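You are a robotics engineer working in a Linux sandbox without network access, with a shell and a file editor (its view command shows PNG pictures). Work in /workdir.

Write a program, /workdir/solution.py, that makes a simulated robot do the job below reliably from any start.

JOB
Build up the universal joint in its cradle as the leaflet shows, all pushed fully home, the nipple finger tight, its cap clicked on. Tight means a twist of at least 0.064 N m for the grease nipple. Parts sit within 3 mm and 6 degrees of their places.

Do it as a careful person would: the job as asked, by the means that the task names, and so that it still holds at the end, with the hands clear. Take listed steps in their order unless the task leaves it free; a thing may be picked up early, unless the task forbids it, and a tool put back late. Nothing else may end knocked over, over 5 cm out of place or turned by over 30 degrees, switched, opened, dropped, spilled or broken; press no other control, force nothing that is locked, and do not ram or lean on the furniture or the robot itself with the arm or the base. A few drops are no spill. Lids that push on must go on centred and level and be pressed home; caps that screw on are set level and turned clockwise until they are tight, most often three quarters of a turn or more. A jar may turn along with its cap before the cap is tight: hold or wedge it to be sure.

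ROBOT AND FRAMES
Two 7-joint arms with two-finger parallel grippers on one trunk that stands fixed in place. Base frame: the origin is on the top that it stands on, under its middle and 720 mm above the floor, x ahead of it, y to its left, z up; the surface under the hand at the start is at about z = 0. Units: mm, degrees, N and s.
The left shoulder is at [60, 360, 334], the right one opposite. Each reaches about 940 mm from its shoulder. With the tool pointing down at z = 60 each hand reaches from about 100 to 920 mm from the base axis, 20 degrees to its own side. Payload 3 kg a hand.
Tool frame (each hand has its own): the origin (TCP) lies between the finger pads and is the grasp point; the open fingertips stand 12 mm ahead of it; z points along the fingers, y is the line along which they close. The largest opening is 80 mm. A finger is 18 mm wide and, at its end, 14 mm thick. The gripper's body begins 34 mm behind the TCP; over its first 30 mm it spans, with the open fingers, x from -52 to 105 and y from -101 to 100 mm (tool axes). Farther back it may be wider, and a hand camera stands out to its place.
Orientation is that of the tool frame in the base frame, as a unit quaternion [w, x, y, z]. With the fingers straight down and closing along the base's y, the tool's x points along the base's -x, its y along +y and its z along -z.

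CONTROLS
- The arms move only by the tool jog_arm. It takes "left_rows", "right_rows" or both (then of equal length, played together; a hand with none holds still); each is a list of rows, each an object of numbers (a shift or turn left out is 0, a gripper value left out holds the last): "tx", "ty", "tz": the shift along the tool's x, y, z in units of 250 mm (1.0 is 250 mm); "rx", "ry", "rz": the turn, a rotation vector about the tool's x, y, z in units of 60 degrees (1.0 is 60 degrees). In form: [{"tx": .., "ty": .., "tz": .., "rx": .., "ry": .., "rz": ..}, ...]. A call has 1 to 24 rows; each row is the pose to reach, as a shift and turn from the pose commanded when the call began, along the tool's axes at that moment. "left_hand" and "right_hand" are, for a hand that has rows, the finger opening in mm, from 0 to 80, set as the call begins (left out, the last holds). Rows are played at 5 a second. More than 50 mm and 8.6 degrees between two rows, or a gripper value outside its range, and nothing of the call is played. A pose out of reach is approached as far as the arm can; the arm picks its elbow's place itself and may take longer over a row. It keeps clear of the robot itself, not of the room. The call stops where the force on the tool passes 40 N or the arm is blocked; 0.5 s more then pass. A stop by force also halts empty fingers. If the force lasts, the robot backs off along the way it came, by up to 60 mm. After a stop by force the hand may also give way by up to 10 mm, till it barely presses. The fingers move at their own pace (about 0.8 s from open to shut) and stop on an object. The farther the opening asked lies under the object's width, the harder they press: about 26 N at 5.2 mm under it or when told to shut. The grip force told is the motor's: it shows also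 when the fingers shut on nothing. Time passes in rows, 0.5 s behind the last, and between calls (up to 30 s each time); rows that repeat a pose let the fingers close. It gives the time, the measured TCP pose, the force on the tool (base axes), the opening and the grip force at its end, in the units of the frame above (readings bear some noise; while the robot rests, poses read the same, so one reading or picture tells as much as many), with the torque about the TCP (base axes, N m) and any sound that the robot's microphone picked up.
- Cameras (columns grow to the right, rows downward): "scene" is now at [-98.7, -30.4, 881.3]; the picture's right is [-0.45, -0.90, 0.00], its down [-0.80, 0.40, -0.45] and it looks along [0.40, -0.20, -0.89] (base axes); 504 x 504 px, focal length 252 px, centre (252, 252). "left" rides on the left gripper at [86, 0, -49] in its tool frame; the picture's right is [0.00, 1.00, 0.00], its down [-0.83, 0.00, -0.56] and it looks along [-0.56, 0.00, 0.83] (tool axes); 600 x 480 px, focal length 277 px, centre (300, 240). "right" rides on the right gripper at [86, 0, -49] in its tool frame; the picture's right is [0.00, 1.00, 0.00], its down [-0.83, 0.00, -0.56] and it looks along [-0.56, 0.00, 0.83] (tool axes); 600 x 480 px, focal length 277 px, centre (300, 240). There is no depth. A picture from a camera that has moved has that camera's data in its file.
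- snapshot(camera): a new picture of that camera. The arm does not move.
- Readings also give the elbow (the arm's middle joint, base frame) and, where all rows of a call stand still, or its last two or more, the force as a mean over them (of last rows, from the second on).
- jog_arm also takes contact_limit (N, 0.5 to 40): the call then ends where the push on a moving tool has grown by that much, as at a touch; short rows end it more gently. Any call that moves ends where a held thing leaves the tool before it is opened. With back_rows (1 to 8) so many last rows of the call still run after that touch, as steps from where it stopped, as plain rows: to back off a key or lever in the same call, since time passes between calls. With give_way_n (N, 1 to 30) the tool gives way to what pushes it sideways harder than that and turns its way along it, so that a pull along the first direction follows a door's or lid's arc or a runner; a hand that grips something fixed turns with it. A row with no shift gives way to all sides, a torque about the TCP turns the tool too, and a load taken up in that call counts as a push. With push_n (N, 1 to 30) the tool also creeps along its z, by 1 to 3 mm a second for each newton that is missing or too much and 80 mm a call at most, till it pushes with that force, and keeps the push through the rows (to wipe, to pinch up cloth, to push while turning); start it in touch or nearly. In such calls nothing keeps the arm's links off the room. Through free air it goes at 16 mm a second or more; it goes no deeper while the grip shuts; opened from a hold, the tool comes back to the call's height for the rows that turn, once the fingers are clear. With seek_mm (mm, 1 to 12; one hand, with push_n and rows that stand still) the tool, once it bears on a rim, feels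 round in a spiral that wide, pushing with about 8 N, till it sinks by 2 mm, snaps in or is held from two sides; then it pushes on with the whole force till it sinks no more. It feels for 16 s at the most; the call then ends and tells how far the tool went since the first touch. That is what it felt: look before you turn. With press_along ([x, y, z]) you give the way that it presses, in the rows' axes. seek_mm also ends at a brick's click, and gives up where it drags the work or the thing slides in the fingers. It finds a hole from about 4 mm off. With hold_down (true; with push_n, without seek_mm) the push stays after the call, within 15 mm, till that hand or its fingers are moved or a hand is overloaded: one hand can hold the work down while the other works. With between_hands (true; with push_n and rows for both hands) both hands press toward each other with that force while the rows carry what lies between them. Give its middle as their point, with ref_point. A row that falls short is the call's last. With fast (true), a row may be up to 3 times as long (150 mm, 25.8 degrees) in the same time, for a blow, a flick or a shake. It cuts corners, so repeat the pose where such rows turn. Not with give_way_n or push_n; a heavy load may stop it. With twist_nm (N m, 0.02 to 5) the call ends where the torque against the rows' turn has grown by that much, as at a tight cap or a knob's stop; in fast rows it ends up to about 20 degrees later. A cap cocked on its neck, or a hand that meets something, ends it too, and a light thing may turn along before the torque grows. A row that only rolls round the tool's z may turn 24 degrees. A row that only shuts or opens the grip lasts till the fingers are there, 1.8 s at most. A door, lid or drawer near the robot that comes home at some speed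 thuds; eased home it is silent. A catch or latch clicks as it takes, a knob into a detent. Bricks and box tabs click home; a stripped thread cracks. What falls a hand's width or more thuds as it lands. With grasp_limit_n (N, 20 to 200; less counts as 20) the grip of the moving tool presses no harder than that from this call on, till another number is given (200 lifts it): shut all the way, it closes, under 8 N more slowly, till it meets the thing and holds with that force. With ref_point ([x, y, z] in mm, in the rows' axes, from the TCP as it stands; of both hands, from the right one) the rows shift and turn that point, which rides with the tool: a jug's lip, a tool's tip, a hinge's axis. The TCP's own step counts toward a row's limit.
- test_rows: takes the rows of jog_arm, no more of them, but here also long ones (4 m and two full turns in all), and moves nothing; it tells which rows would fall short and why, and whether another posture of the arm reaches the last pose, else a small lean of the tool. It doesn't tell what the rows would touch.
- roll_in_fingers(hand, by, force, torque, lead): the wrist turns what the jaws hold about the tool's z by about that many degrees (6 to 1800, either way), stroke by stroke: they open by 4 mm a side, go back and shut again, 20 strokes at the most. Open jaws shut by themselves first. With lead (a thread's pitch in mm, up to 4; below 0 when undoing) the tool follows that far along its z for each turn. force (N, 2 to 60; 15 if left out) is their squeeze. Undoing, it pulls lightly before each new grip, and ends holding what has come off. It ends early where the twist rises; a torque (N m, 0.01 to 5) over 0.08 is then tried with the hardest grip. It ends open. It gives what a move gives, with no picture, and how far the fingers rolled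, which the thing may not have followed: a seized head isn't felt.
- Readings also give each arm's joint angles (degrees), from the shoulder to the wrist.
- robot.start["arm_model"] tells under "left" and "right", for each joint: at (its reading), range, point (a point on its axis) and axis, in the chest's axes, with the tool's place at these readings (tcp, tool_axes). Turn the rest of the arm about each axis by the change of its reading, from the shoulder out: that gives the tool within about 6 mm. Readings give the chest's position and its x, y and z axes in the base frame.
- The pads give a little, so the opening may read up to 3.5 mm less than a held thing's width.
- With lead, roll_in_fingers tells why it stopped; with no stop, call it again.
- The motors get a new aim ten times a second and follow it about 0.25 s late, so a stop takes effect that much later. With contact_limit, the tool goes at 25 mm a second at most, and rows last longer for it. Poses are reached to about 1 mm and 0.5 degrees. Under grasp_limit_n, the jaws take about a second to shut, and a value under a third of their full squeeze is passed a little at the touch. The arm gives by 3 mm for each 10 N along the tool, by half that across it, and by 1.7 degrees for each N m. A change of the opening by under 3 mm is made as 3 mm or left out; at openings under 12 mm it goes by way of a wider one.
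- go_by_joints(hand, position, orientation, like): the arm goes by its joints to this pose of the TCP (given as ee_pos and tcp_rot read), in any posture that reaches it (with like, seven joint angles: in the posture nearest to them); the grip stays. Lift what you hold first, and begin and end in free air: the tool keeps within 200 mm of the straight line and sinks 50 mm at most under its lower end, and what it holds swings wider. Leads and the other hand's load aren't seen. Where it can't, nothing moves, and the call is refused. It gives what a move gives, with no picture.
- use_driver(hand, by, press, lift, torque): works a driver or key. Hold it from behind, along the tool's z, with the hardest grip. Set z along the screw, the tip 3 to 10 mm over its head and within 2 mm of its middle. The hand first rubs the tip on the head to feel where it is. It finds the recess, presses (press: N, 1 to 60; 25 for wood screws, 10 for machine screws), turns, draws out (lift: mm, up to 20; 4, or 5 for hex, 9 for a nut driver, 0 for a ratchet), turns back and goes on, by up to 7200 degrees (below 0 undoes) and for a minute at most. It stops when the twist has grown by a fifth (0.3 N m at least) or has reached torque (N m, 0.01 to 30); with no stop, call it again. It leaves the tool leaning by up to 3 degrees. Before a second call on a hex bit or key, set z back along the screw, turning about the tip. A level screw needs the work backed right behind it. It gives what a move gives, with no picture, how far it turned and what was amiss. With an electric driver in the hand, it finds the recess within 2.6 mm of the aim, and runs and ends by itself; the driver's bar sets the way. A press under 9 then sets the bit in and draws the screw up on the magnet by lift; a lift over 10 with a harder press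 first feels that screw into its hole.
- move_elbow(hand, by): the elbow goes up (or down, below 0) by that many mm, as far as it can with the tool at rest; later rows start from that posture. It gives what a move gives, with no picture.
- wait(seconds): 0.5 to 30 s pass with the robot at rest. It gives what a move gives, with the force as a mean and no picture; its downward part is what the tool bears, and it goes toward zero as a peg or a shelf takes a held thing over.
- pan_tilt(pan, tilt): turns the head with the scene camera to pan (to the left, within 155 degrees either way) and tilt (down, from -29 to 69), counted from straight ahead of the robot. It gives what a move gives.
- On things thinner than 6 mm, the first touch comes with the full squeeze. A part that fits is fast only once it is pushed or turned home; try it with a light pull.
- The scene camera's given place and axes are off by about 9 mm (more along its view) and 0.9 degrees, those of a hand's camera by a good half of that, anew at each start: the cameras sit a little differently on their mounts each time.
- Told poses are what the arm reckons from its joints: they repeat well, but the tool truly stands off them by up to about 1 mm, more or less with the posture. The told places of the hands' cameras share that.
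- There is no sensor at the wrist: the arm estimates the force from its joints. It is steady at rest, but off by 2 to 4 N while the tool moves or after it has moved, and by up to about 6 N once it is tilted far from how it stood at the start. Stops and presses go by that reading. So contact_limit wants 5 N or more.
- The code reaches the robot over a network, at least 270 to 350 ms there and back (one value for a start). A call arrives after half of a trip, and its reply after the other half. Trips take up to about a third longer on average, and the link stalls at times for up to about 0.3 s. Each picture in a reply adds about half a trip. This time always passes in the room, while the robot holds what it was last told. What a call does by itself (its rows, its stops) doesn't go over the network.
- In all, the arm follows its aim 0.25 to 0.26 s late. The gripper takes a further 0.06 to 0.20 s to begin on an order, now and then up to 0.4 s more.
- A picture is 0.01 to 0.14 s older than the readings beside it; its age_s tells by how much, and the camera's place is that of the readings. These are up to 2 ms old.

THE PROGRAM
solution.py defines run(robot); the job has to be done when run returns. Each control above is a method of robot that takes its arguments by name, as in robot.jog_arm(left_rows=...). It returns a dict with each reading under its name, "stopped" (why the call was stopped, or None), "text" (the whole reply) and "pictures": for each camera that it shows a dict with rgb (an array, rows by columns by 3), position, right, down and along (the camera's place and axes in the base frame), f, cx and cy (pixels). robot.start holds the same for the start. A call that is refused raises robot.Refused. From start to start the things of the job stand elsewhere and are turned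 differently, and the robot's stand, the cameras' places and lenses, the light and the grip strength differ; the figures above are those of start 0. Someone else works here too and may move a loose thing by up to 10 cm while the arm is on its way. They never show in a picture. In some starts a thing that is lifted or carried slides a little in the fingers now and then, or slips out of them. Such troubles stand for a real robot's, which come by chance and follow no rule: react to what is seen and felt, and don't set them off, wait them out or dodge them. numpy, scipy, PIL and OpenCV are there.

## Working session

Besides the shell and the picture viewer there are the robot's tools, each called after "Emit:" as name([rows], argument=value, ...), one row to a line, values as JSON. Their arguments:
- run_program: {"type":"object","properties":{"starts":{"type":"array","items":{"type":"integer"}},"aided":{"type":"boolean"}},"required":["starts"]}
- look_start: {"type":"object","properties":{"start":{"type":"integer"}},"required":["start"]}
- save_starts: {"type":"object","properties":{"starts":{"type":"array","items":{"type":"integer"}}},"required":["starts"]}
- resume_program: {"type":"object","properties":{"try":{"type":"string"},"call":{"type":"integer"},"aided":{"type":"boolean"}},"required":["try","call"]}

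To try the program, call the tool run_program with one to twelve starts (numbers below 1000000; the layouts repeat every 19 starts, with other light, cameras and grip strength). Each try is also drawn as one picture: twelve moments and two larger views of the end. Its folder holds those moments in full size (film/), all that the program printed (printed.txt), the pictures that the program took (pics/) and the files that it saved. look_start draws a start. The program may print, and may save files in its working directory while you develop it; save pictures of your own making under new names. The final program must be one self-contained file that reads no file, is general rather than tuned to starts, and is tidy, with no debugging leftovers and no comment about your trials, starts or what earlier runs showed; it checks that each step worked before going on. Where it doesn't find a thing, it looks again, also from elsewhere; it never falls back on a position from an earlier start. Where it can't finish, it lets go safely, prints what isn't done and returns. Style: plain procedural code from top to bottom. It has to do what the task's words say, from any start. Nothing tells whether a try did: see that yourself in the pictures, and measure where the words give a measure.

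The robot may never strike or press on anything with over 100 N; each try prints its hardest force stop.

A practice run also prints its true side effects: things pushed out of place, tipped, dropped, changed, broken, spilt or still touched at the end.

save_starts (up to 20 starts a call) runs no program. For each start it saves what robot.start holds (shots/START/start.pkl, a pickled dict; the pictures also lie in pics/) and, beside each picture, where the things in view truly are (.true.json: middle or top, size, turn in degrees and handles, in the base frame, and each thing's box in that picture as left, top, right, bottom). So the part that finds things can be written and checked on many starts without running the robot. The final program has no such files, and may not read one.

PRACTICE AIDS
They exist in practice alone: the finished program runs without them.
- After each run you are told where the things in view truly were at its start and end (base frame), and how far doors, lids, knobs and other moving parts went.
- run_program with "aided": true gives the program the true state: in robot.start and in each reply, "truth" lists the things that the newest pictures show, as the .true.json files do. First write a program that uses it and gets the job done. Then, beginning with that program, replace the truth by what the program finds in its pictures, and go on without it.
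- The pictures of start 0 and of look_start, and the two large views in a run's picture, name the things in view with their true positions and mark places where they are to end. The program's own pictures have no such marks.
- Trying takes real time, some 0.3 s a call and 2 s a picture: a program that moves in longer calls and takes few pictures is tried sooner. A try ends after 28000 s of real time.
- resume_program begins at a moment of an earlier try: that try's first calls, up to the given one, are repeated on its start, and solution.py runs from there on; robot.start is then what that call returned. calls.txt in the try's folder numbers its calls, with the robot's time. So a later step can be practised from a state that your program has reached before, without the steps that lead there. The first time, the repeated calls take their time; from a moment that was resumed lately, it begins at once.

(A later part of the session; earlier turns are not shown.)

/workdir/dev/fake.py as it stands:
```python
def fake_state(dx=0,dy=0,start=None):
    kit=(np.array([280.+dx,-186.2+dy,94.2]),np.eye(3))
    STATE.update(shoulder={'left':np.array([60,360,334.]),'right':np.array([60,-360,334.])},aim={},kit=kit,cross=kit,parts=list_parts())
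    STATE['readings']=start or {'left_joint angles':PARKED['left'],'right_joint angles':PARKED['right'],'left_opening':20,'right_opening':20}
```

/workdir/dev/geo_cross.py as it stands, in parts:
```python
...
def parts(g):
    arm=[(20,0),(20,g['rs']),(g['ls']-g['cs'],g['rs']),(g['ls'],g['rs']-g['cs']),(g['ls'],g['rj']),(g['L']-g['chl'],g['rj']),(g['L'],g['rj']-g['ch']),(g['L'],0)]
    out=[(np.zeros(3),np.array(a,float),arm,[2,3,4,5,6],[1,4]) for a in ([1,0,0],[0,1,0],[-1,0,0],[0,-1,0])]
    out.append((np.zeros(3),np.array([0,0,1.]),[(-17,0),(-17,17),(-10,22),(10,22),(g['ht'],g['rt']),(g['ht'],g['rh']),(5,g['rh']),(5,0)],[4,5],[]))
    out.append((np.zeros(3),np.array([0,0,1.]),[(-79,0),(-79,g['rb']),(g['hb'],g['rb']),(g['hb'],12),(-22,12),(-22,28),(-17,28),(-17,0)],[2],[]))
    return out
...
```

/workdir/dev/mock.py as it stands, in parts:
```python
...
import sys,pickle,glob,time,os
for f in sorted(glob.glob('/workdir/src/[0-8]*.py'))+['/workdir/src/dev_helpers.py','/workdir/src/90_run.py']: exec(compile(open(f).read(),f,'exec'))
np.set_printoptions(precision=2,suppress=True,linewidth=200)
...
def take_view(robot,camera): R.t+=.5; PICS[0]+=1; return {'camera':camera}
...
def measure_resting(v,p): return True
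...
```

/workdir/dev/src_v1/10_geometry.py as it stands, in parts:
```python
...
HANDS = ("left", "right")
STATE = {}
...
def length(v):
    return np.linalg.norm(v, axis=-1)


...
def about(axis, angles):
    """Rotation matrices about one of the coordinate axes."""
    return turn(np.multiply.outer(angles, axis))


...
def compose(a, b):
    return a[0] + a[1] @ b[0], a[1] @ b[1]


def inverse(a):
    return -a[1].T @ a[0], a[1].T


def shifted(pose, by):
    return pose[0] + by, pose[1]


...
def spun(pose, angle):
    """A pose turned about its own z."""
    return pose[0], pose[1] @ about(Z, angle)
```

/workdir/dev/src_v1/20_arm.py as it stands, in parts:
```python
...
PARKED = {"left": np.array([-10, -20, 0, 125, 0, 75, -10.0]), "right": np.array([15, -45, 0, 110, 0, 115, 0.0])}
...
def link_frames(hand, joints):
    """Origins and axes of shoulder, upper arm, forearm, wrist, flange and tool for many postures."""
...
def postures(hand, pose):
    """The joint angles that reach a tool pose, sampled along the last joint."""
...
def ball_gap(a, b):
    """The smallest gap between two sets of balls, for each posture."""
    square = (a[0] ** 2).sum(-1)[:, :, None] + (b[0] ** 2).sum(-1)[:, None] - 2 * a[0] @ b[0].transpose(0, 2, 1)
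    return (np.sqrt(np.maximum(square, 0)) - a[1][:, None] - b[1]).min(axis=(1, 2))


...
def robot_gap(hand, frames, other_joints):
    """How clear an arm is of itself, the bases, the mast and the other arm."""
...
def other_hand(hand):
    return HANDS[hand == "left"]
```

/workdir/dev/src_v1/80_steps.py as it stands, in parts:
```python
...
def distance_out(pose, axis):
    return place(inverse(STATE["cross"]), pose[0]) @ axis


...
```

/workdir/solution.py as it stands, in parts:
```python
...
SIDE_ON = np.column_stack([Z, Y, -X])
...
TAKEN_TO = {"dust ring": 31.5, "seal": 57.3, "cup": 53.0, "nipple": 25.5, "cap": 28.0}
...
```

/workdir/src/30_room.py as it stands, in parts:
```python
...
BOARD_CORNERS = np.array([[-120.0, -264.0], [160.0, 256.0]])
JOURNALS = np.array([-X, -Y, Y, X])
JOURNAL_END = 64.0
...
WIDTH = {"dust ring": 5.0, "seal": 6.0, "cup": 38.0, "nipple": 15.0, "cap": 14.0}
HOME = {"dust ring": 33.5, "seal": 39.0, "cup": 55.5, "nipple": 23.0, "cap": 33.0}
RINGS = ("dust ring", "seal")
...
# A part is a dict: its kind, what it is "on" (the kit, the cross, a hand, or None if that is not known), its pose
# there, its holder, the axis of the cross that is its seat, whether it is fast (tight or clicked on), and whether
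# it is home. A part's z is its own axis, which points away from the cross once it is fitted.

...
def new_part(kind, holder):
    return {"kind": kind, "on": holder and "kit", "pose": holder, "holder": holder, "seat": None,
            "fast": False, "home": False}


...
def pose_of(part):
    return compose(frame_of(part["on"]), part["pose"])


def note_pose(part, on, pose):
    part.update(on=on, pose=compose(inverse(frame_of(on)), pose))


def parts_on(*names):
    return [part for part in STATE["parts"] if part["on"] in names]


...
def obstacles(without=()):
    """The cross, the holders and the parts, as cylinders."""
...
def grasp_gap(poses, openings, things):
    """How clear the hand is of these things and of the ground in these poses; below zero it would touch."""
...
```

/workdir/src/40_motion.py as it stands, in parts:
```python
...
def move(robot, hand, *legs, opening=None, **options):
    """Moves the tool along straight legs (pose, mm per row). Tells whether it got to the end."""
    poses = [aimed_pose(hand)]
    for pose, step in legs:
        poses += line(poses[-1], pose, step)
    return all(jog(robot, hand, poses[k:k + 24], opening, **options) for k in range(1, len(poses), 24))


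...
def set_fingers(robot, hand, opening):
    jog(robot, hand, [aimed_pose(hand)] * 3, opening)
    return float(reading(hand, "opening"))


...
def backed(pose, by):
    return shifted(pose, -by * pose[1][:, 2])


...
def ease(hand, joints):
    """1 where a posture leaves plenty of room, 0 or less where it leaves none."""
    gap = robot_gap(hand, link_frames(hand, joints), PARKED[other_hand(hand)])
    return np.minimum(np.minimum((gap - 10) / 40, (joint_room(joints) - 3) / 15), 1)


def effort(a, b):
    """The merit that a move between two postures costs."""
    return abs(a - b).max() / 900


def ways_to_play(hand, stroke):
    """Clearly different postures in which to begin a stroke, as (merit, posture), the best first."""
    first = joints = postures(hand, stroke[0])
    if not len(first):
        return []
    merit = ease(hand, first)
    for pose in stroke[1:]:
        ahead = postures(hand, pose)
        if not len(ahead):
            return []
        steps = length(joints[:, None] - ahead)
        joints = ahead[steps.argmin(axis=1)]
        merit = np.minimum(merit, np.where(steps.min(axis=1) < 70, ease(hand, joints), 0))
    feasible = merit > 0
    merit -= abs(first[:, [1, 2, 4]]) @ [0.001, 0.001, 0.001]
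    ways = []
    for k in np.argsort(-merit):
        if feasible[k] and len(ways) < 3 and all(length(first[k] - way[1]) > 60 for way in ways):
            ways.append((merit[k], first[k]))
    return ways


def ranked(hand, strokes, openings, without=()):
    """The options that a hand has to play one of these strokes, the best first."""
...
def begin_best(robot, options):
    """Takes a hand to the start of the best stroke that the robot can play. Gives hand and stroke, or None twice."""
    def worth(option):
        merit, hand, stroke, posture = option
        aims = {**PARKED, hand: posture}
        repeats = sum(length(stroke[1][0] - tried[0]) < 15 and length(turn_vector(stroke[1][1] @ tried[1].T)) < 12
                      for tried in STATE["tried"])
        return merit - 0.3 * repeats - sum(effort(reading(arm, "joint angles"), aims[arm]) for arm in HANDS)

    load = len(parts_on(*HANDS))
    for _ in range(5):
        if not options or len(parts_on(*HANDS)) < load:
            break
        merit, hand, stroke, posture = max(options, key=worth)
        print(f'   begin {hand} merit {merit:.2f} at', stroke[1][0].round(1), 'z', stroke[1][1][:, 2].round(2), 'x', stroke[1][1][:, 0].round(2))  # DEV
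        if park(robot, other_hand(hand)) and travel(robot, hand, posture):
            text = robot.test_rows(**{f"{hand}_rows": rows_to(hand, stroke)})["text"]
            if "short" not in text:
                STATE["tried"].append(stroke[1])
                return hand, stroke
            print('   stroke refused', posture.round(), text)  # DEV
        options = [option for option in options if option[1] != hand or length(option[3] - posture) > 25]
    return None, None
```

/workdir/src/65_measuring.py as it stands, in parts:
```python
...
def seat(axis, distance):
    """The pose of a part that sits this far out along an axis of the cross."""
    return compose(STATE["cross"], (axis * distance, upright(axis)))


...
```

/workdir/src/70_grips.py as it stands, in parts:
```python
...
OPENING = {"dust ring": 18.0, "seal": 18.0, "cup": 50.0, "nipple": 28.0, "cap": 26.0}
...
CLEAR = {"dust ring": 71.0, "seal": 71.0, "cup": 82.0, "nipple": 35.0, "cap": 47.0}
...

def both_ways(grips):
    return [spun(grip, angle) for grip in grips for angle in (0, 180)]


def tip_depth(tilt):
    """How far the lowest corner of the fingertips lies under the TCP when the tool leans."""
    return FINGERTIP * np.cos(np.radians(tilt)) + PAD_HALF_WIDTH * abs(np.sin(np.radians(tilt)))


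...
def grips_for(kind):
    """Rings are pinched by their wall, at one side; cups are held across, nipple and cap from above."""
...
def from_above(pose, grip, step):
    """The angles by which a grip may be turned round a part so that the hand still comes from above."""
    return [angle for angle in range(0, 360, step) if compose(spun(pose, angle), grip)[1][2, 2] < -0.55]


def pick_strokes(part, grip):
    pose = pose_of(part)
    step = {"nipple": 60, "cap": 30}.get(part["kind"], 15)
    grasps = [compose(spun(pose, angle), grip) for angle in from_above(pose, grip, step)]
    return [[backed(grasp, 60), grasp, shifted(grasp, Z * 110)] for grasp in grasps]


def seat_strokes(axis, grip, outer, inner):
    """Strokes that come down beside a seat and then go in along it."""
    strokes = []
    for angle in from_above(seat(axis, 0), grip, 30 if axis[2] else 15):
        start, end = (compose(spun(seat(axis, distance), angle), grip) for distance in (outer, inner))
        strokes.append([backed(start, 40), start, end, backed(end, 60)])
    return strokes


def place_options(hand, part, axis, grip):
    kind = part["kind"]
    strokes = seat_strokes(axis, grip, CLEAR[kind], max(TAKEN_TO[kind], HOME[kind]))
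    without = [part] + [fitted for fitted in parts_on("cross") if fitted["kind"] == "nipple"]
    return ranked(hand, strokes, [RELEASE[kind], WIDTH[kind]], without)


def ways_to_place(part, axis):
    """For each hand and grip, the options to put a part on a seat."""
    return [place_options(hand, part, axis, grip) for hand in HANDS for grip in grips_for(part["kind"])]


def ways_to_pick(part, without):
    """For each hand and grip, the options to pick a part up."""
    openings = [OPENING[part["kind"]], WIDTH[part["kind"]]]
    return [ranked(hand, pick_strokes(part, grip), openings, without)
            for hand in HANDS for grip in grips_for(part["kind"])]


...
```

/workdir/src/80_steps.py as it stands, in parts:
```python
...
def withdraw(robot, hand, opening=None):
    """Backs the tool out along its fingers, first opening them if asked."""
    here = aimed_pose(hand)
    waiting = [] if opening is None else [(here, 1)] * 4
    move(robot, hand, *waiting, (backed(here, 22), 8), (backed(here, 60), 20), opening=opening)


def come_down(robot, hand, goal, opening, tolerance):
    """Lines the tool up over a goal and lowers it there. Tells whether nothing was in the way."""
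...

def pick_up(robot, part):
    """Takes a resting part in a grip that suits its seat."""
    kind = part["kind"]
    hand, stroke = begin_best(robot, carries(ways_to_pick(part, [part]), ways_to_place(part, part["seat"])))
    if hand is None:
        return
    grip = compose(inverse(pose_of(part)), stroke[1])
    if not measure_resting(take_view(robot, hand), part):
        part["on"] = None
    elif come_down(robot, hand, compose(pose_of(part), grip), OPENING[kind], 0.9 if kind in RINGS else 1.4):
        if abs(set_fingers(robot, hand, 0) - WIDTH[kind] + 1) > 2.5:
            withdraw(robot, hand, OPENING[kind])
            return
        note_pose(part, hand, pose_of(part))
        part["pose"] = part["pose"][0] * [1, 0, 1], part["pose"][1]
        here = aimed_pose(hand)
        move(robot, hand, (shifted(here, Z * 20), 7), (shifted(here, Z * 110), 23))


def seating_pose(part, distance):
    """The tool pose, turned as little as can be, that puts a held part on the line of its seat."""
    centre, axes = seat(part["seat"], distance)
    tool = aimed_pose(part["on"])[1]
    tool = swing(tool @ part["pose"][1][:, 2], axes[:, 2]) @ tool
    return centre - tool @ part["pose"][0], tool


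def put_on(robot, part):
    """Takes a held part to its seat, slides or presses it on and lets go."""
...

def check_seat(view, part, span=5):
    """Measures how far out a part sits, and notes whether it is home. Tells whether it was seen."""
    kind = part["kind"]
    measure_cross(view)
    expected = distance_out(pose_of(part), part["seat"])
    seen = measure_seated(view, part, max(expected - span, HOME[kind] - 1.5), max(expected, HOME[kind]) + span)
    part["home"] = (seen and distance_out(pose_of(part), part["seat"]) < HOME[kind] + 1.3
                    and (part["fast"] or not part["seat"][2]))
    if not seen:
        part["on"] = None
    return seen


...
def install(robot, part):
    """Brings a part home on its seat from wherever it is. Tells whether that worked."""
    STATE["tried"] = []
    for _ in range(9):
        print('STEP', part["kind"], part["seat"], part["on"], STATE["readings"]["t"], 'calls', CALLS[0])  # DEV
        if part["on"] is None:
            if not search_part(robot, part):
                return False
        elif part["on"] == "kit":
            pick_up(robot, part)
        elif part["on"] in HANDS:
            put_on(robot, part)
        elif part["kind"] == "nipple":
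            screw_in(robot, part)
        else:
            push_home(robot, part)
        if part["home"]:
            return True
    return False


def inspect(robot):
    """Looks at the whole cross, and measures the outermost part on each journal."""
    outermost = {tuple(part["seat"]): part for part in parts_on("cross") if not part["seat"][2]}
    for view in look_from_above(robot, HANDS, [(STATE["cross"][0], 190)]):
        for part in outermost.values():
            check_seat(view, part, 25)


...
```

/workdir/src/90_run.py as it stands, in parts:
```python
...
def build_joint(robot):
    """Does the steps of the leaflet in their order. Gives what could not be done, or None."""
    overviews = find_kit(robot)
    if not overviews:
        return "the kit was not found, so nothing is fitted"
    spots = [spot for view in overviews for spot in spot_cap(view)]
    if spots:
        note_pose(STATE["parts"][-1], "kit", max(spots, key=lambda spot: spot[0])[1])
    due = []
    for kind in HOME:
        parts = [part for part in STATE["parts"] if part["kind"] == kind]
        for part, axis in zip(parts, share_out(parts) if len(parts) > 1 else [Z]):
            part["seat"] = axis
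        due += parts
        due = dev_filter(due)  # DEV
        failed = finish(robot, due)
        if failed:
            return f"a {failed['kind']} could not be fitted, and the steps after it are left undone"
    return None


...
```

```bash
cd /workdir; cat dev/fake.py; cat > dev/t_c2.py <<'EOF'
exec(open('/workdir/dev/dv.py').read())
def table(strokes_by, hand, openings, without):
    out=[]
    things=obstacles(without)
    for s in strokes_by:
        g=grasp_gap(s,openings,things)
        if g<=0: out.append('  x ')
        else:
            w=ways_to_play(hand,s); out.append('%4.1f'%w[0][0] if w else '  . ')
    return ''.join(out)
d=tuple(map(float,sys.argv[1].split(','))); fake_state(*d)
for k,p in enumerate(STATE['parts'][:8]): p['seat']=JOURNALS[k%4]; note_pose(p,'cross',seat(p['seat'],HOME[p['kind']]))
cups=STATE['parts'][8:12]
tilts=range(-40,41,10)
def grips(h,flip): return [spun((X*(tip_depth(t)-h),about(Y,t)@SIDE_ON),flip) for t in tilts]
for k in (1,2,3):
    c=cups[k]; print('pick',c['pose'][0][:2])
    for sp in (-20,-15,-10,-5,0,5,10,15,20):
        row=[]
        for hand in HANDS:
            for flip in (0,180):
                G=[compose(spun(pose_of(c),sp),g) for g in grips(5.5,flip)]
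                row.append(table([[backed(g,60),g,shifted(g,Z*110)] for g in G],hand,[47,38],cups[:k+1]))
        print('%4d'%sp,'|'.join(row))
print('put -x')
for sp in range(-60,61,15):
    row=[]
    for hand in HANDS:
        for flip in (0,180):
            S=[]
            for g in grips(5.5,flip):
                a,b=(compose(spun(seat(-X,dd),sp),g) for dd in (82,55.5)); S.append([backed(a,40),a,b,backed(b,60)])
            row.append(table(S,hand,[47,38],cups))
    print('%4d'%sp,'|'.join(row))
EOF
python3 dev/t_c2.py 0,-100; python3 dev/t_c2.py 0,-150
```

```text
def fake_state(dx=0,dy=0,start=None):
    kit=(np.array([280.+dx,-186.2+dy,94.2]),np.eye(3))
    STATE.update(shoulder={'left':np.array([60,360,334.]),'right':np.array([60,-360,334.])},aim={},kit=kit,cross=kit,parts=list_parts())
    STATE['readings']=start or {'left_joint angles':PARKED['left'],'right_joint angles':PARKED['right'],'left_opening':20,'right_opening':20}
pick [  20. -149.]
 -20   x   x   x   x   x   x   x   x   x |  x   x   x   x   x   x   x   x   x |  x   x   x   x   x   x   x   x   x |  x   x   x   x   x   x   x   x   x 
 -15   x   .   x   x   x   x   x   x   x |  .   .   x   x   x   x   x   x   x |  x  0.7  x   x   x   x   x   x   x | 0.9 0.7  x   x   x   x   x   x   x 
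 -10   x   .   .   x   x   x   x   x   x |  .   .   .   x   x   x   x   x   x |  x  0.7 0.3  x   x   x   x   x   x | 0.9 0.7 0.3  x   x   x   x   x   x 
  -5   x   .   .   x   x   x   x   x   x |  .   .   .   x   x   x   x   x   x |  x  0.8 0.3  x   x   x   x   x   x | 1.0 0.8 0.3  x   x   x   x   x   x 
   0   x   .   x   x   x   x   x   x   x |  .   .   x   x   x   x   x   x   x |  x  0.8  x   x   x   x   x   x   x | 1.0 0.8  x   x   x   x   x   x   x 
   5   x   .   x   x   x   x   x   x   x |  .   .   x   x   x   x   x   x   x |  x  0.8  x   x   x   x   x   x   x | 1.0 0.8  x   x   x   x   x   x   x 
  10   x   .   .   x   x   x   x   x   x |  .   .   .   x   x   x   x   x   x |  x  0.8 0.5  x   x   x   x   x   x | 1.0 0.8 0.5  x   x   x   x   x   x 
  15   x   .   .   .   x   x   x   x   x |  .   .   .   .   x   x   x   x   x |  x  0.8 0.5 0.1  x   x   x   x   x | 1.0 0.8 0.5 0.1  x   x   x   x   x 
  20   x   x   x   x   x   x   x   x   x |  x   x   x   x   x   x   x   x   x |  x   x   x   x   x   x   x   x   x |  x   x   x   x   x   x   x   x   x 
pick [ -65. -229.]
 -20   x   x   x   x   x   x   x   x   x |  x   x   x   x   x   x   x   x   x |  x   x   x   x   x   x   x   x   x |  x   x   x   x   x   x   x   x   x 
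 -15   x   .   .   x   x   x   .   .   x |  x   .   .   x   x   x   .   .   x |  x   .   .   x   x   x   .   .   x |  x   .   .   x   x   x   .   .   x 
 -10   x   .   .   .   .   .   .   .   . |  .   .   .   .   .   .   .   .   x |  x -0.1  .   .  0.0  .   .   .   . | 0.4-0.1  .   .  0.0  .   .   .   x 
  -5   x   .   .   .   .   .   .   .   . |  .   .   .   .   .   .   .   .   x |  x  0.0  .   .   . -0.1  .   .   . | 0.5 0.0  .   .   . -0.1  .   .   x 
   0   x   .   .   .   .   .   .   .   . |  .   .   .   .   .   .   .   .   x |  x  0.2  .   .   .  0.0  .   .   . | 0.6 0.2  .   .   .  0.0  .   .   x 
   5   x   .   .   .   .   .   .   .   . |  .   .   .   .   .   .   .   .   x |  x  0.3  .   .   . -0.1  . -0.2  . | 0.7 0.3  .   .   . -0.1  .   .   x 
  10   x   .   .   .   .   .   .   .   . |  .   .   .   .   .   .   .   .   x |  x  0.5 0.0  .   .   . -0.1 0.1-0.1| 0.8 0.5 0.0  .   .   . -0.2 0.0  x 
  15   x   .   .   .   .   .   .   .   . |  .   .   .   .   .   .   .   .   x |  x  0.6 0.2  .   .   .   . -0.2-0.0| 0.8 0.6 0.2  .   .   .   . -0.2  x 
  20   x   x   x   x   x   x   x   x   x |  x   x   x   x   x   x   x   x   x |  x   x   x   x   x   x   x   x   x |  x   x   x   x   x   x   x   x   x 
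pick [ -65. -149.]
 -20   x   x   x   x   x   x   x   x   x |  x   x   x   x   x   x   x   x   x |  x   x   x   x   x   x   x   x   x |  x   x   x   x   x   x   x   x   x 
 -15   x   x   x  0.6 0.2  .   .   .   . |  x   x   x   .   .   .   .   .   x |  x   x   x   .   .   .   .   .   . |  x   x   x   .   .   .   .   .   x 
 -10   x   x   x  0.4-0.1  .   .   .   . |  x   x   x   .   .   .   .   .   x |  x   x   x   .   .   .   .   .   . |  x   x   x   .   .   .   .   .   x 
  -5   x   x   x   .   .   .   .   .   . |  x   x   x   .   .   .   .   .   x |  x   x   x   . -0.0  .   .   .   . |  x   x   x   .   .   .   .   .   x 
   0   x   x   .   .   .   .   .   .   . |  x   x   .   .   .   .   .   .   x |  x   x   .   .   .   .   .   .   . |  x   x   .   .   .   .   .   .   x 
   5   x   x   .   .   .   .   .   .   . |  x   x   .   .   .   .   .   .   x |  x   x   .   .   .   .   .   .   . |  x   x   .   .   .   .   .   .   x 
  10   x   .   .   .   .   .   .   .   . |  x   .   .   .   .   .   .   .   x |  x -0.1  .   .   .   .   .   .   . |  x -0.1  .   .   .   .   .   .   x 
  15   x   .   .   .   .   .   .   .   . |  .   .   .   .   .   .   .   .   x |  x  0.1  .   .   .   .   .   .   . | 0.5 0.1  .   .   .   .   .   .   x 
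  20   x   x   x   x   x   x   x   x   x |  x   x   x   x   x   x   x   x   x |  x   x   x   x   x   x   x   x   x |  x   x   x   x   x   x   x   x   x 
put -x
 -60   .   .   .   .   .   x   x   x   x |  .   .   .   .   .   x   x   x   x |  .   .   .   .   .   x   x   x   x |  .   .   .   .   .   x   x   x   x 
 -45   .   .   .   .   .   .   .   x   x |  .   .   .   .   .   .   x   x   x |  .   .   .   .   .   .   .   x   x |  .   .   .   .   .   .   x   x   x 
 -30   .   .   .   .   .   .   .   x   x |  .   .   .   .   .   .   x   x   x |  .   .   .   .   .   .   .   x   x |  .   .   .   .   .   .   x   x   x 
 -15   .   .   .   .   .   .   .  0.3  x |  .   .   .   .  0.1 0.4  x   x   x |  .   .   .   .   .   .   .   .   x |  .   .   .   .   .   .   x   x   x 
   0   .   .   .   .   .  0.1 0.4 0.7  x |  .   .   .   .  0.4 0.7  x   x   x |  .   .   .   .   .   .   .   .   x |  .   .   .   .   .   .   x   x   x 
  15   .   .   .   . -0.0 0.4 0.8 0.9  x |  .   .   .  0.5 0.7 0.9  x   x   x |  .   .   .   .   .   .   .   .   x |  .   .   .   .   .   .   x   x   x 
  30   .   .   .   .  0.3 0.7 0.9  x   x |-0.1 0.2 0.4 0.7 0.9 0.9  x   x   x |  .   .   .   .   .   .   .   x   x |  .   .   .   .   .   .   x   x   x 
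  45   .   .   .  0.1 0.5 0.9 0.9  x   x | 0.1 0.4 0.6 0.8 0.8 0.8  x   x   x |  .   .   .   .   .  0.0 0.4  x   x |  .   .   .   .   .  0.1  x   x   x 
  60   .   . -0.2  .  0.2  x   x   x   x |  .  0.2-0.2  .  0.1  x   x   x   x |  .   . -0.0 0.2 0.4  x   x   x   x |  .   .  0.1 0.5 0.6  x   x   x   x 
pick [  20. -149.]
 -20   x   x   x   x   x   x   x   x   x |  x   x   x   x   x   x   x   x   x |  x   x   x   x   x   x   x   x   x |  x   x   x   x   x   x   x   x   x 
 -15   x   .   x   x   x   x   x   x   x |  .   .   x   x   x   x   x   x   x |  x  0.8  x   x   x   x   x   x   x | 1.0 0.8  x   x   x   x   x   x   x 
 -10   x   .   .   x   x   x   x   x   x |  .   .   .   x   x   x   x   x   x |  x  0.8 0.4  x   x   x   x   x   x | 1.0 0.8 0.4  x   x   x   x   x   x 
  -5   x   .   .   x   x   x   x   x   x |  .   .   .   x   x   x   x   x   x |  x  0.8 0.5  x   x   x   x   x   x | 1.0 0.8 0.5  x   x   x   x   x   x 
   0   x   .   x   x   x   x   x   x   x |  .   .   x   x   x   x   x   x   x |  x  0.9  x   x   x   x   x   x   x | 1.0 0.9  x   x   x   x   x   x   x 
   5   x   .   x   x   x   x   x   x   x |  .   .   x   x   x   x   x   x   x |  x  0.9  x   x   x   x   x   x   x | 1.0 0.9  x   x   x   x   x   x   x 
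  10   x   .   .   x   x   x   x   x   x |  .   .   .   x   x   x   x   x   x |  x  0.9 0.7  x   x   x   x   x   x | 1.0 0.9 0.7  x   x   x   x   x   x 
  15   x   .   .   .   x   x   x   x   x |  .   .   .   .   x   x   x   x   x |  x  0.9 0.8 0.4  x   x   x   x   x | 1.0 1.0 0.8 0.4  x   x   x   x   x 
  20   x   x   x   x   x   x   x   x   x |  x   x   x   x   x   x   x   x   x |  x   x   x   x   x   x   x   x   x |  x   x   x   x   x   x   x   x   x 
pick [ -65. -229.]
 -20   x   x   x   x   x   x   x   x   x |  x   x   x   x   x   x   x   x   x |  x   x   x   x   x   x   x   x   x |  x   x   x   x   x   x   x   x   x 
 -15   x   .   .   x   x   x   .   .   x |  x   .   .   x   x   x   .   .   x |  x  0.2  .   x   x   x   .   .   x |  x  0.2  .   x   x   x   .   .   x 
 -10   x   .   .   .   .   .   .   .   . |  .   .   .   .   .   .   .   .   x |  x  0.3  .   .  0.2 0.2  .   .   . | 0.7 0.3  .   .  0.2 0.2  .   .   x 
  -5   x   .   .   .   .   .   .   .   . |  .   .   .   .   .   .   .   .   x |  x  0.4-0.1  .   .  0.2-0.1-0.1-0.1| 0.8 0.4-0.1  .   .  0.2-0.1-0.2  x 
   0   x   .   .   .   .   .   .   .   . |  .   .   .   .   .   .   .   .   x |  x  0.5 0.2  .   .  0.1-0.2 0.3 0.3| 0.8 0.5 0.2  .   .  0.1-0.2 0.3  x 
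   5   x   .   .   .   .   .   .   .   . |  .   .   .   .   .   .   .   .   x |  x  0.6 0.3-0.1  .   . -0.1 0.1 0.2| 0.9 0.6 0.3-0.1  .   . -0.2 0.0  x 
  10   x   .   .   .   .   .   .   .   . |  .   .   .   .   .   .   .   .   x |  x  0.8 0.4 0.2  .   .   . -0.2-0.0| 0.9 0.8 0.4 0.2  .   .   .   .   x 
  15   x   .   .   .   .   .   .   .   . |  .   .   .   .   .   .   .   .   x |  x  0.8 0.6 0.3 0.1  .   .   . -0.3| 1.0 0.8 0.6 0.3 0.1  .   .   .   x 
  20   x   x   x   x   x   x   x   x   x |  x   x   x   x   x   x   x   x   x |  x   x   x   x   x   x   x   x   x |  x   x   x   x   x   x   x   x   x 
pick [ -65. -149.]
 -20   x   x   x   x   x   x   x   x   x |  x   x   x   x   x   x   x   x   x |  x   x   x   x   x   x   x   x   x |  x   x   x   x   x   x   x   x   x 
 -15   x   x   x   .   .   .   .   .   . |  x   x   x   .   .   .   .   .   x |  x   x   x   .   .   .   .   .   . |  x   x   x   .   .   .   .   .   x 
 -10   x   x   x   .   .   .   .   .   . |  x   x   x   .   .   .   .   .   x |  x   x   x   . -0.1  .   .   .   . |  x   x   x   . -0.1  .   .   .   x 
  -5   x   x   x   .   .   .   .   .   . |  x   x   x   .   .   .   .   .   x |  x   x   x   . -0.1  .   .   .   . |  x   x   x   . -0.1  .   .   .   x 
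   0   x   x   .   .   .   .   .   .   . |  x   x   .   .   .   .   .   .   x |  x   x   .   .   .   .   .   .   . |  x   x   .   .   .   .   .   .   x 
   5   x   x   .   .   .   .   .   .   . |  x   x   .   .   .   .   .   .   x |  x   x   .   .   . -0.2  .   .   . |  x   x   .   .   . -0.2  .   .   x 
  10   x   .   .   .   .   .   .   .   . |  x   .   .   .   .   .   .   .   x |  x  0.2  .   .   .   .   .   .   . |  x  0.2  .   .   .   .   .   .   x 
  15   x   .   .   .   .   .   .   .   . |  .   .   .   .   .   .   .   .   x |  x  0.4-0.1  .   .   . -0.2-0.2  . | 0.7 0.4-0.1  .   .   .   . -0.2  x 
  20   x   x   x   x   x   x   x   x   x |  x   x   x   x   x   x   x   x   x |  x   x   x   x   x   x   x   x   x |  x   x   x   x   x   x   x   x   x 
put -x
 -60   .   .   .   .   .   x   x   x   x |  .   .   .   .   .   x   x   x   x |  .   .   .   .   .   x   x   x   x |  .   .   .   .   .   x   x   x   x 
 -45   .   .   .   .   .   .   .   x   x |  .   .   .   .   .   .   x   x   x |  .   .   .   .   .   .   .   x   x |  .   .   .   .   .   .   x   x   x 
 -30   .   .   .   .   .   .   .   x   x |  .   .   .   .   .   .   x   x   x |  .   .   .   .   .   .   .   x   x |  .   .   .   .   .   .   x   x   x 
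 -15   .   .   .   .   .   .   .   .   x |  .   .   .   .   . -0.0  x   x   x |  .   .   .   .   .   .   .   .   x |  .   .   .   .   .   .   x   x   x 
   0   .   .   .   .   .   .   .  0.1  x |  .   .   .   . -0.1 0.3  x   x   x |  .   .   .   .   .   .   .   .   x |  .   .   .   .   .   .   x   x   x 
  15   .   .   .   .   .   . -0.0 0.4  x |  .   .   .   .  0.1 0.4  x   x   x |  .   .   .   .   .   .   .   .   x |  .   .   .   .   .   .   x   x   x 
  30   .   .   .   .   .   .  0.3  x   x |  .   .   .   .  0.2 0.5  x   x   x |  .   .   .   .   .   .   .   x   x |  .   .   .   .   .   .   x   x   x 
  45   .   .   .   .   .   .  0.3  x   x |  .   .   .  0.1 0.4 0.6  x   x   x |  .   .   .   .   .   . -0.1  x   x |  .   .   .   .   .   .   x   x   x 
  60   .   .   .   .   .   x   x   x   x |  .   . -0.2-0.2 0.2  x   x   x   x |  .   .   .   .   .   x   x   x   x |  .   .   .   . -0.1  x   x   x   x 
```

```bash
cd /workdir; python3 - <<'EOF'
def sub(p,a,b,n=1):
    s=open(p).read(); assert s.count(a)>=1,(p,a); open(p,'w').write(s.replace(a,b))
R='/workdir/src/30_room.py'; M='/workdir/src/40_motion.py'; G='/workdir/src/70_grips.py'; S='/workdir/src/80_steps.py'; U='/workdir/src/90_run.py'; A='/workdir/src/20_arm.py'
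sub(R,'JOURNALS = np.array([-X, -Y, Y, X])','JOURNALS = np.array([-X, Y, X, -Y])')
sub(R,'''# there, its holder, the axis of the cross that is its seat, whether it is fast (tight or clicked on), and whether
# it is home. A part's z is its own axis, which points away from the cross once it is fitted.''',
'''# there, its holder, the axes of the cross that are its goal and its seat for now, whether it is fast (tight or
# clicked on), and whether it is home. A part's z is its own axis, which points away from the cross once fitted.''')
sub(R,'''"holder": holder, "seat": None,
''','''"holder": holder, "goal": None, "seat": None,
''')
sub(A,'''    square = (a[0] ** 2).sum(-1)[:, :, None] + (b[0] ** 2).sum(-1)[:, None] - 2 * a[0] @ b[0].transpose(0, 2, 1)
    return (np.sqrt(np.maximum(square, 0)) - a[1][:, None] - b[1]).min(axis=(1, 2))''',
'''    p, q = a[0].astype(np.float32), b[0].astype(np.float32)
    square = (p * p).sum(-1)[:, :, None] + (q * q).sum(-1)[:, None] - 2 * p @ q.transpose(0, 2, 1)
    return (np.sqrt(abs(square)) - np.add.outer(a[1], b[1], dtype=np.float32)).min(axis=(1, 2))''')
sub(M,'''    first = joints = postures(hand, stroke[0])
    if not len(first):
        return []
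    merit = ease(hand, first)
    for pose in stroke[1:]:
        ahead = postures(hand, pose)
        if not len(ahead):
            return []
        steps = length(joints[:, None] - ahead)
        joints = ahead[steps.argmin(axis=1)]
        merit = np.minimum(merit, np.where(steps.min(axis=1) < 70, ease(hand, joints), 0))
    feasible = merit > 0
    merit -= abs(first[:, [1, 2, 4]]) @ [0.001, 0.001, 0.001]
    ways = []
    for k in np.argsort(-merit):
        if feasible[k] and len(ways) < 3 and all(length(first[k] - way[1]) > 60 for way in ways):
            ways.append((merit[k], first[k]))
    return ways''','''    chain = [postures(hand, stroke[0])[::2]]
    for pose in stroke[1:]:
        ahead = postures(hand, pose) if len(chain[0]) else []
        if not len(ahead):
            return []
        steps = length(chain[-1][:, None] - ahead)
        chain = [joints[steps.min(axis=1) < 70] for joints in chain + [ahead[steps.argmin(axis=1)]]]
    if not len(chain[0]):
        return []
    first, least = chain[0], ease(hand, np.vstack(chain)).reshape(len(chain), -1).min(axis=0)
    merit = least - abs(first[:, [1, 2, 4]]).sum(axis=1) / 1000
    ways = []
    for k in np.argsort(-merit):
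        if least[k] > 0 and len(ways) < 3 and all(length(first[k] - way[1]) > 60 for way in ways):
            ways.append((merit[k], first[k]))
    return ways''')
sub(M,'''            if "short" not in text:
                STATE["tried"].append(stroke[1])
                return hand, stroke''','''            STATE["tried"].append(stroke[1])
            if "short" not in text:
                return hand, stroke''')
s=open(G).read()
i=s.index('def pick_strokes'); j=s.index('def seat_strokes')
s=s[:i]+'''def pick_strokes(part, grip):
    """Strokes that come down on a part and take it up, or off the journal on which it hangs."""
    pose, kind = pose_of(part), part["kind"]
    if part["on"] == "cross":
        strokes = seat_strokes(part["seat"], grip, CLEAR[kind], distance_out(pose, part["seat"]))
        return [stroke[::-1] for stroke in strokes]
    strokes = []
    for angle in from_above(pose, grip, {"nipple": 60, "cap": 30, "cup": 7.5}.get(kind, 15)):
        # A hand that leans sideways takes a cup higher up, to keep its lower finger off the frame.
        rise = min(13.5 * abs(np.sin(np.radians(angle))), 3.5) if kind == "cup" else 0
        grasp = compose(spun(pose, angle), shifted(grip, X * rise))
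        strokes.append([backed(grasp, 60), grasp, shifted(grasp, Z * 20), shifted(grasp, Z * 110)])
    return strokes


'''+s[j:]
s=s.replace('for angle in range(0, 360, step) if','for angle in np.arange(0, 360, step) if')
i=s.index('def ways_to_place')
s=s[:i]+'''def ways_to_pick(part):
    """For each hand and grip that can pick a part up, the options to do so."""
    kind, ways = part["kind"], {}
    for hand, (number, grip) in itertools.product(HANDS, enumerate(grips_for(kind))):
        options = ranked(hand, pick_strokes(part, grip), [OPENING[kind], WIDTH[kind]], [part])
        if options:
            ways[hand, number] = options[:10]
    return ways


def ways_to_place(part, axis, holds):
    """For each of these hands and grips, the options to put a part on a seat."""
    grips = grips_for(part["kind"])
    return {(hand, number): place_options(hand, part, axis, grips[number])[:10] for hand, number in holds}


def carries(picking, placing):
    """The options to pick a part up, each rated together with the best way to put it down afterwards."""
    return [(max(min(merit, put[0]) + (merit + put[0]) / 5 - effort(posture, put[3]) for put in placing[hold]),
             hand, stroke, posture)
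            for hold in picking if placing[hold] for merit, hand, stroke, posture in picking[hold]]


def best_merit(options):
    return max([option[0] for option in options], default=-2)


def plan_carry(part):
    """The seat to take a part to, and the options to pick it up for that.

    Where its goal is hard to reach with any grip that picks it up, it first goes onto a free journal.
    """
    picking = ways_to_pick(part)
    taken = [tuple(fitted["seat"]) for fitted in parts_on("cross") if fitted["kind"] == part["kind"]]
    stops = [axis for axis in JOURNALS if tuple(axis) not in taken + [tuple(part["goal"])]]
    plans = []
    for axis in [part["goal"]] + (stops if part["on"] == "kit" and not part["goal"][2] else []):
        plans.append((axis, carries(picking, ways_to_place(part, axis, picking))))
        if best_merit(plans[-1][1]) > FAIR_MERIT:
            return plans[-1]
    return next((plan for plan in plans if plan[1]), plans[0])


def share_out(parts):
    """These parts in the order of the journals that get them, so that the hardest carry is the easiest."""
    picking = [ways_to_pick(part) for part in parts]
    placing = [ways_to_place(parts[0], axis, set().union(*picking)) for axis in JOURNALS]
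    table = np.array([[best_merit(carries(picks, puts)) for puts in placing] for picks in picking])
    print('   share', parts[0]["kind"], '\\n', table.round(2))  # DEV
    table[:, 0] = np.maximum(table[:, 0], np.minimum(table[:, 1:].max(axis=1), FAIR_MERIT))
    orders = itertools.permutations(range(len(parts)))
    return [parts[k] for k in max(orders, key=lambda order: sorted(table[order, range(len(parts))].round(2)))]
'''
s=s.replace('''

def both_ways''','''
FAIR_MERIT = 0.2


def both_ways''',1)
open(G,'w').write(s)
s=open(S).read()
i=s.index('def pick_up'); j=s.index('def seating_pose')
s=s[:i]+'''def pick_up(robot, part):
    """Takes a part from where it rests or hangs, in a grip that suits its next seat."""
    kind = part["kind"]
    axis, options = plan_carry(part)
    hand, stroke = begin_best(robot, options)
    if hand is None:
        return
    stroke = [compose(inverse(pose_of(part)), pose) for pose in stroke]
    view = take_view(robot, hand)
    if not (check_seat(view, part) if part["on"] == "cross" else measure_resting(view, part)):
        part["on"] = None
        return
    _, grasp, free, away = (compose(pose_of(part), pose) for pose in stroke)
    if not come_down(robot, hand, grasp, OPENING[kind], 0.9 if kind in RINGS else 1.4):
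        return
    if abs(set_fingers(robot, hand, 0) - WIDTH[kind] + 1) > 2.5:
        withdraw(robot, hand, OPENING[kind])
        return
    note_pose(part, hand, pose_of(part))
    part.update(pose=(part["pose"][0] * [1, 0, 1], part["pose"][1]), seat=axis, home=False)
    move(robot, hand, (free, 7), (away, 23))


'''+s[j:]
s=s.replace('''                    and (part["fast"] or not part["seat"][2]))''','''                    and at_goal(part) and (part["fast"] or not part["seat"][2]))''')
s=s.replace('''def check_seat(''','''def at_goal(part):
    return part["on"] == "cross" and np.array_equal(part["seat"], part["goal"])


def check_seat(''')
s=s.replace('''        elif part["on"] == "kit":
            pick_up(robot, part)
        elif part["on"] in HANDS:
            put_on(robot, part)
''','''        elif part["on"] in HANDS:
            put_on(robot, part)
        elif not at_goal(part):
            pick_up(robot, part)
''')
s=s.replace('''print('STEP', part["kind"], part["seat"],''','''print('STEP', part["kind"], part["goal"], part["seat"],''')
s=s.replace('''    outermost = {tuple(part["seat"]): part for part in parts_on("cross") if not part["seat"][2]}''','''    outermost = {tuple(part["seat"]): part for part in parts_on("cross") if not part["seat"][2]}''')
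open(S,'w').write(s)
sub(U,'''        for part, axis in zip(parts, share_out(parts) if len(parts) > 1 else [Z]):
            part["seat"] = axis
        due += parts
''','''        for part, axis in zip(share_out(parts), JOURNALS) if len(parts) > 1 else [(parts[0], Z)]:
            part["goal"] = axis
            due.append(part)
''')
EOF
for d in "0 -100" "0 -150"; do (python3 dev/mock.py $d > "/tmp/mock_$d.txt" 2>&1 &) ; done; sleep 170; cat /tmp/mock_0\ -100.txt | cut -c1-150 | awk '/share cup/{f=1} f'; tail -n 30 /tmp/mock_0\ -150.txt
```

```text
   share cup 
 [[-0.84  0.94  0.99  0.74]
 [-2.    0.71  0.71  0.65]
 [-0.82  0.27  0.3   0.25]
 [-0.06  0.38  0.41  0.05]]
STEP cup [-1. -0. -0.] None kit 427.2 calls 175
   begin right merit 0.27 at [ 215.  -517.6   43.1] z [-0.5   0.22 -0.84] x [-0.87 -0.13  0.48]
STEP cup [-1. -0. -0.] [0. 1. 0.] right 450.0 calls 183
   begin right merit 0.68 at [ 284.6 -204.2  102.2] z [-0.43 -0.5  -0.75] x [ 0.25 -0.87  0.43]
   taken to 53.0 
STEP cup [-1. -0. -0.] [0. 1. 0.] cross 468.2 calls 190
   begin left merit 1.01 at [ 278.9 -230.7   98.4] z [ 0.25  0.17 -0.95] x [ 0.04 -0.98 -0.17]
STEP cup [-1. -0. -0.] [0. 1. 0.] cross 492.0 calls 200
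   begin left merit 1.00 at [ 280.  -230.7   98.5] z [ 0.    0.17 -0.98] x [ 0.   -0.98 -0.17]
STEP cup [-1. -0. -0.] [0. 1. 0.] cross 504.8 calls 205
   begin left merit 0.96 at [ 281.1 -230.7   98.4] z [-0.25  0.17 -0.95] x [-0.04 -0.98 -0.17]
STEP cup [-1. -0. -0.] [0. 1. 0.] cross 518.8 calls 211
   begin left merit 0.79 at [ 281.5 -230.7   96.8] z [-0.5   0.   -0.87] x [ 0. -1. -0.]
STEP cup [-1. -0. -0.] [0. 1. 0.] cross 533.3 calls 217
   begin left merit 1.00 at [ 280.  -230.7   98.5] z [ 0.    0.17 -0.98] x [ 0.   -0.98 -0.17]
STEP cup [-1. -0. -0.] [0. 1. 0.] cross 548.5 calls 223
   begin left merit 1.01 at [ 278.9 -230.7   98.4] z [ 0.25  0.17 -0.95] x [ 0.04 -0.98 -0.17]
STEP cup [-1. -0. -0.] [0. 1. 0.] cross 561.8 calls 228
   begin left merit 0.82 at [ 280.  -230.7   99.4] z [ 0.    0.34 -0.94] x [0.   0.94 0.34]
Not finished: a cup could not be fitted, and the steps after it are left undone.
END 587.3 calls 239
think 35.84175645200005 hold 129.8917569210747 pics 69
   begin right merit 0.96 at [ 350.5 -406.2  355.3] z [-0.56  0.   -0.83] x [-0.83  0.    0.56]
   begin left merit 0.94 at [ 341.1 -230.9  355.3] z [-0.48 -0.28 -0.83] x [-0.72 -0.41  0.56]
   share dust ring 
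 [[-2.    1.23  1.27  0.68]
 [-2.    1.25  1.26  0.46]
 [-2.    1.12  1.14  0.43]
 [-2.    1.26  1.25  0.45]]
STEP dust ring [-1. -0. -0.] None kit 34.1 calls 17
   begin left merit 1.12 at [ 263.  -206.8   43.6] z [ 0.   -0.26 -0.97] x [-0.    0.97 -0.26]
STEP dust ring [-1. -0. -0.] [0. 1. 0.] left 49.2 calls 23
   begin left merit 0.96 at [ 301.6 -265.2   99.2] z [ 0.  0. -1.] x [-1. -0. -0.]
   taken to 54.0 
STEP dust ring [-1. -0. -0.] [0. 1. 0.] cross 64.6 calls 28
STEP dust ring [-1. -0. -0.] [0. 1. 0.] cross 64.6 calls 28
STEP dust ring [-1. -0. -0.] [0. 1. 0.] cross 64.6 calls 28
STEP dust ring [-1. -0. -0.] [0. 1. 0.] cross 64.6 calls 28
STEP dust ring [-1. -0. -0.] [0. 1. 0.] cross 64.6 calls 28
STEP dust ring [-1. -0. -0.] [0. 1. 0.] cross 64.6 calls 28
STEP dust ring [-1. -0. -0.] [0. 1. 0.] cross 64.6 calls 28
Not finished: a dust ring could not be fitted, and the steps after it are left undone.
END 72.0 calls 32
think 3.2701428580000003 hold 13.685173022111115 pics 12
```

```bash
cd /workdir; cat > dev/t_c3.py <<'EOF'
exec(open('/workdir/dev/dv.py').read())
def cell(s, hand, openings, without):
    g=grasp_gap(s,openings,obstacles(without))
    if g<=0: return '    x    '
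    w=ways_to_play(hand,s)
    if not w:
        gs=[robot_gap(hand,link_frames(hand,Q),PARKED[other_hand(hand)]).max() if len(Q) else -99 for Q in (postures(hand,p) for p in s)]
        return ' (%4d)  '%min(gs)
    return '%4.1f/%2d  '%(w[0][0],g)
for a in sys.argv[1:]:
    fake_state(*map(float,a.split(','))); print(a)
    for kind in RINGS:
        for hand in HANDS:
            for g in grips_for(kind):
                row=[]
                for sp in range(-75,76,15):
                    a,b=(compose(spun(seat(-X,dd),sp),g) for dd in (CLEAR[kind],TAKEN_TO[kind]))
                    row.append(cell([backed(a,40),a,b,backed(b,60)],hand,[12,5],[]))
                print(kind[:4],hand[0],''.join(row))
EOF
python3 dev/t_c3.py 0,-150 0,-100 0,-50 0,0 40,-150 40,-100; grep -A5 share /tmp/mock_0\ -100.txt | head -14
```

```text
0,-150
dust l     x        x        x     ( -99)   ( -99)   ( -14)   (  -7)   (  -4)   (  -5)   ( -11)      x    
dust l     x     ( -99)   ( -99)   ( -99)   ( -14)   ( -13)   (  -6)   (   0)      x        x        x    
dust r     x        x        x     ( -99)   ( -99)   ( -14)   ( -99)   ( -99)   ( -99)   ( -11)      x    
dust r     x     ( -99)   ( -99)   ( -99)   ( -99)   ( -13)   ( -99)   ( -99)      x        x        x    
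seal l     x        x        x     ( -99)   ( -99)   ( -14)   (  -7)   (  -4)   (  -5)   ( -11)      x    
seal l     x     ( -99)   ( -99)   ( -99)   ( -14)   ( -13)   (  -6)   (   0)      x        x        x    
seal r     x        x        x     ( -99)   ( -99)   ( -14)   ( -99)   ( -99)   ( -99)   ( -11)      x    
seal r     x     ( -99)   ( -99)   ( -99)   ( -99)   ( -13)   ( -99)   ( -99)      x        x        x    
0,-100
dust l     x        x        x     ( -99)   ( -24)   ( -14)   (  -7)   (   3)   0.1/11   0.2/ 5      x    
dust l     x     ( -99)   ( -99)   (   0)   (   8)   0.2/18   0.4/14   0.6/ 1      x        x        x    
dust r     x        x        x     ( -27)   ( -24)   ( -14)   ( -99)   ( -99)   (  -7)   0.3/ 5      x    
dust r     x     ( -99)   ( -99)   ( -14)   (   0)   (   8)   ( -99)   ( -99)      x        x        x    
seal l     x        x        x     ( -99)   ( -24)   ( -14)   (  -7)   (   3)   0.1/11   0.2/ 5      x    
seal l     x     ( -99)   ( -99)   (   0)   (   8)   0.2/18   0.4/14   0.6/ 1      x        x        x    
seal r     x        x        x     ( -27)   ( -24)   ( -14)   ( -99)   ( -99)   (  -7)   0.3/ 5      x    
seal r     x     ( -99)   ( -99)   ( -14)   (   0)   (   8)   ( -99)   ( -99)      x        x        x    
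0,-50
dust l     x        x        x     (  -3)   (   7)   0.2/18   0.5/19   0.8/16   0.8/11   0.4/ 5      x    
dust l     x     ( -99)   ( -99)   0.2/16   0.8/19   0.9/18   0.9/14   0.9/ 1      x        x        x    
dust r     x        x        x     ( -15)   ( -13)   (  11)   ( -99)   ( -21)   0.3/11   0.8/ 5      x    
dust r     x     ( -99)   (  -1)   ( -19)   (  12)   ( -99)   ( -99)  -0.1/ 1      x        x        x    
seal l     x        x        x     (  -3)   (   7)   0.2/18   0.5/19   0.8/16   0.8/11   0.4/ 5      x    
seal l     x     ( -99)   ( -99)   0.2/16   0.8/19   0.9/18   0.9/14   0.9/ 1      x        x        x    
seal r     x        x        x     ( -15)   ( -13)   (  11)   ( -99)   ( -21)   0.3/11   0.8/ 5      x    
seal r     x     ( -99)   (  -1)   ( -19)   (  12)   ( -99)   ( -99)  -0.1/ 1      x        x        x    
0,0
dust l     x        x        x     0.2/ 1   0.8/14   1.0/18   1.0/19   0.9/16   0.8/11   0.4/ 5      x    
dust l     x     ( -99)   0.3/11   0.8/16   0.9/19   0.9/18   0.9/14   0.9/ 1      x        x        x    
dust r     x        x        x     ( -19)   (   5)   ( -99)   ( -99)   0.1/16   0.8/11   1.0/ 5      x    
dust r     x    -0.1/ 5   ( -17)   (  -4)   0.0/19   ( -99)   (  11)   0.6/ 1      x        x        x    
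seal l     x        x        x     0.2/ 1   0.8/14   1.0/18   1.0/19   0.9/16   0.8/11   0.4/ 5      x    
seal l     x     ( -99)   0.3/11   0.8/16   0.9/19   0.9/18   0.9/14   0.9/ 1      x        x        x    
seal r     x        x        x     ( -19)   (   5)   ( -99)   ( -99)   0.1/16   0.8/11   1.0/ 5      x    
seal r     x    -0.1/ 5   ( -17)   (  -4)   0.0/19   ( -99)   (  11)   0.6/ 1      x        x        x    
40,-150
dust l     x        x        x     ( -99)   ( -99)   (   9)   (   9)  -0.0/16   0.1/11   0.1/ 5      x    
dust l     x     ( -99)   ( -99)   ( -99)   0.1/19   0.3/18   0.4/14   0.5/ 1      x        x        x    
dust r     x        x        x     ( -99)   ( -99)   ( -99)   ( -99)   ( -99)   ( -99)   0.1/ 5      x    
dust r     x     ( -15)   ( -99)   ( -99)   ( -99)   ( -99)   ( -99)   ( -99)      x        x        x    
seal l     x        x        x     ( -99)   ( -99)   (   9)   (   9)  -0.0/16   0.1/11   0.1/ 5      x    
seal l     x     ( -99)   ( -99)   ( -99)   0.1/19   0.3/18   0.4/14   0.5/ 1      x        x        x    
seal r     x        x        x     ( -99)   ( -99)   (   9)   ( -99)   ( -99)   ( -99)   0.1/ 5      x    
seal r     x     ( -15)   ( -99)   ( -99)   ( -99)   ( -99)   ( -99)   ( -99)      x        x        x    
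40,-100
dust l     x        x        x     ( -99)   0.0/14   0.1/18   0.3/19   0.5/16   0.6/11   0.8/ 5      x    
dust l     x     ( -99)   ( -99)   ( -99)   0.6/19   0.9/18   0.9/14   0.9/ 1      x        x        x    
dust r     x        x        x     (  10)  -0.2/14   ( -99)   ( -99)   ( -99)  -0.1/11   0.7/ 5      x    
dust r     x     ( -99)   ( -99)   (  21)  -0.3/19   ( -99)   ( -99)   (  -3)      x        x        x    
seal l     x        x        x     ( -99)   0.0/14   0.1/18   0.3/19   0.5/16   0.6/11   0.8/ 5      x    
seal l     x     ( -99)   ( -99)   (  19)   0.6/19   0.9/18   0.9/14   0.9/ 1      x        x        x    
seal r     x        x        x     (  10)  -0.2/14   ( -99)   ( -99)   ( -99)  -0.1/11   0.7/ 5      x    
seal r     x     ( -99)   ( -99)   (  19)  -0.1/19   ( -99)   ( -99)   (  -3)      x        x        x    
   share dust ring 
 [[0.41 1.24 1.3  1.16]
 [0.41 1.24 1.29 1.15]
 [0.4  1.12 1.16 1.12]
 [0.39 1.26 1.29 1.14]]
STEP dust ring [-1. -0. -0.] None kit 34.3 calls 17
--
   share seal 
 [[0.42 1.24 1.29 1.16]
 [0.42 1.25 1.28 1.15]
 [0.41 1.26 1.27 1.15]
 [0.39 1.26 1.27 1.14]]
STEP seal [-1. -0. -0.] None kit 231.1 calls 95
--
```

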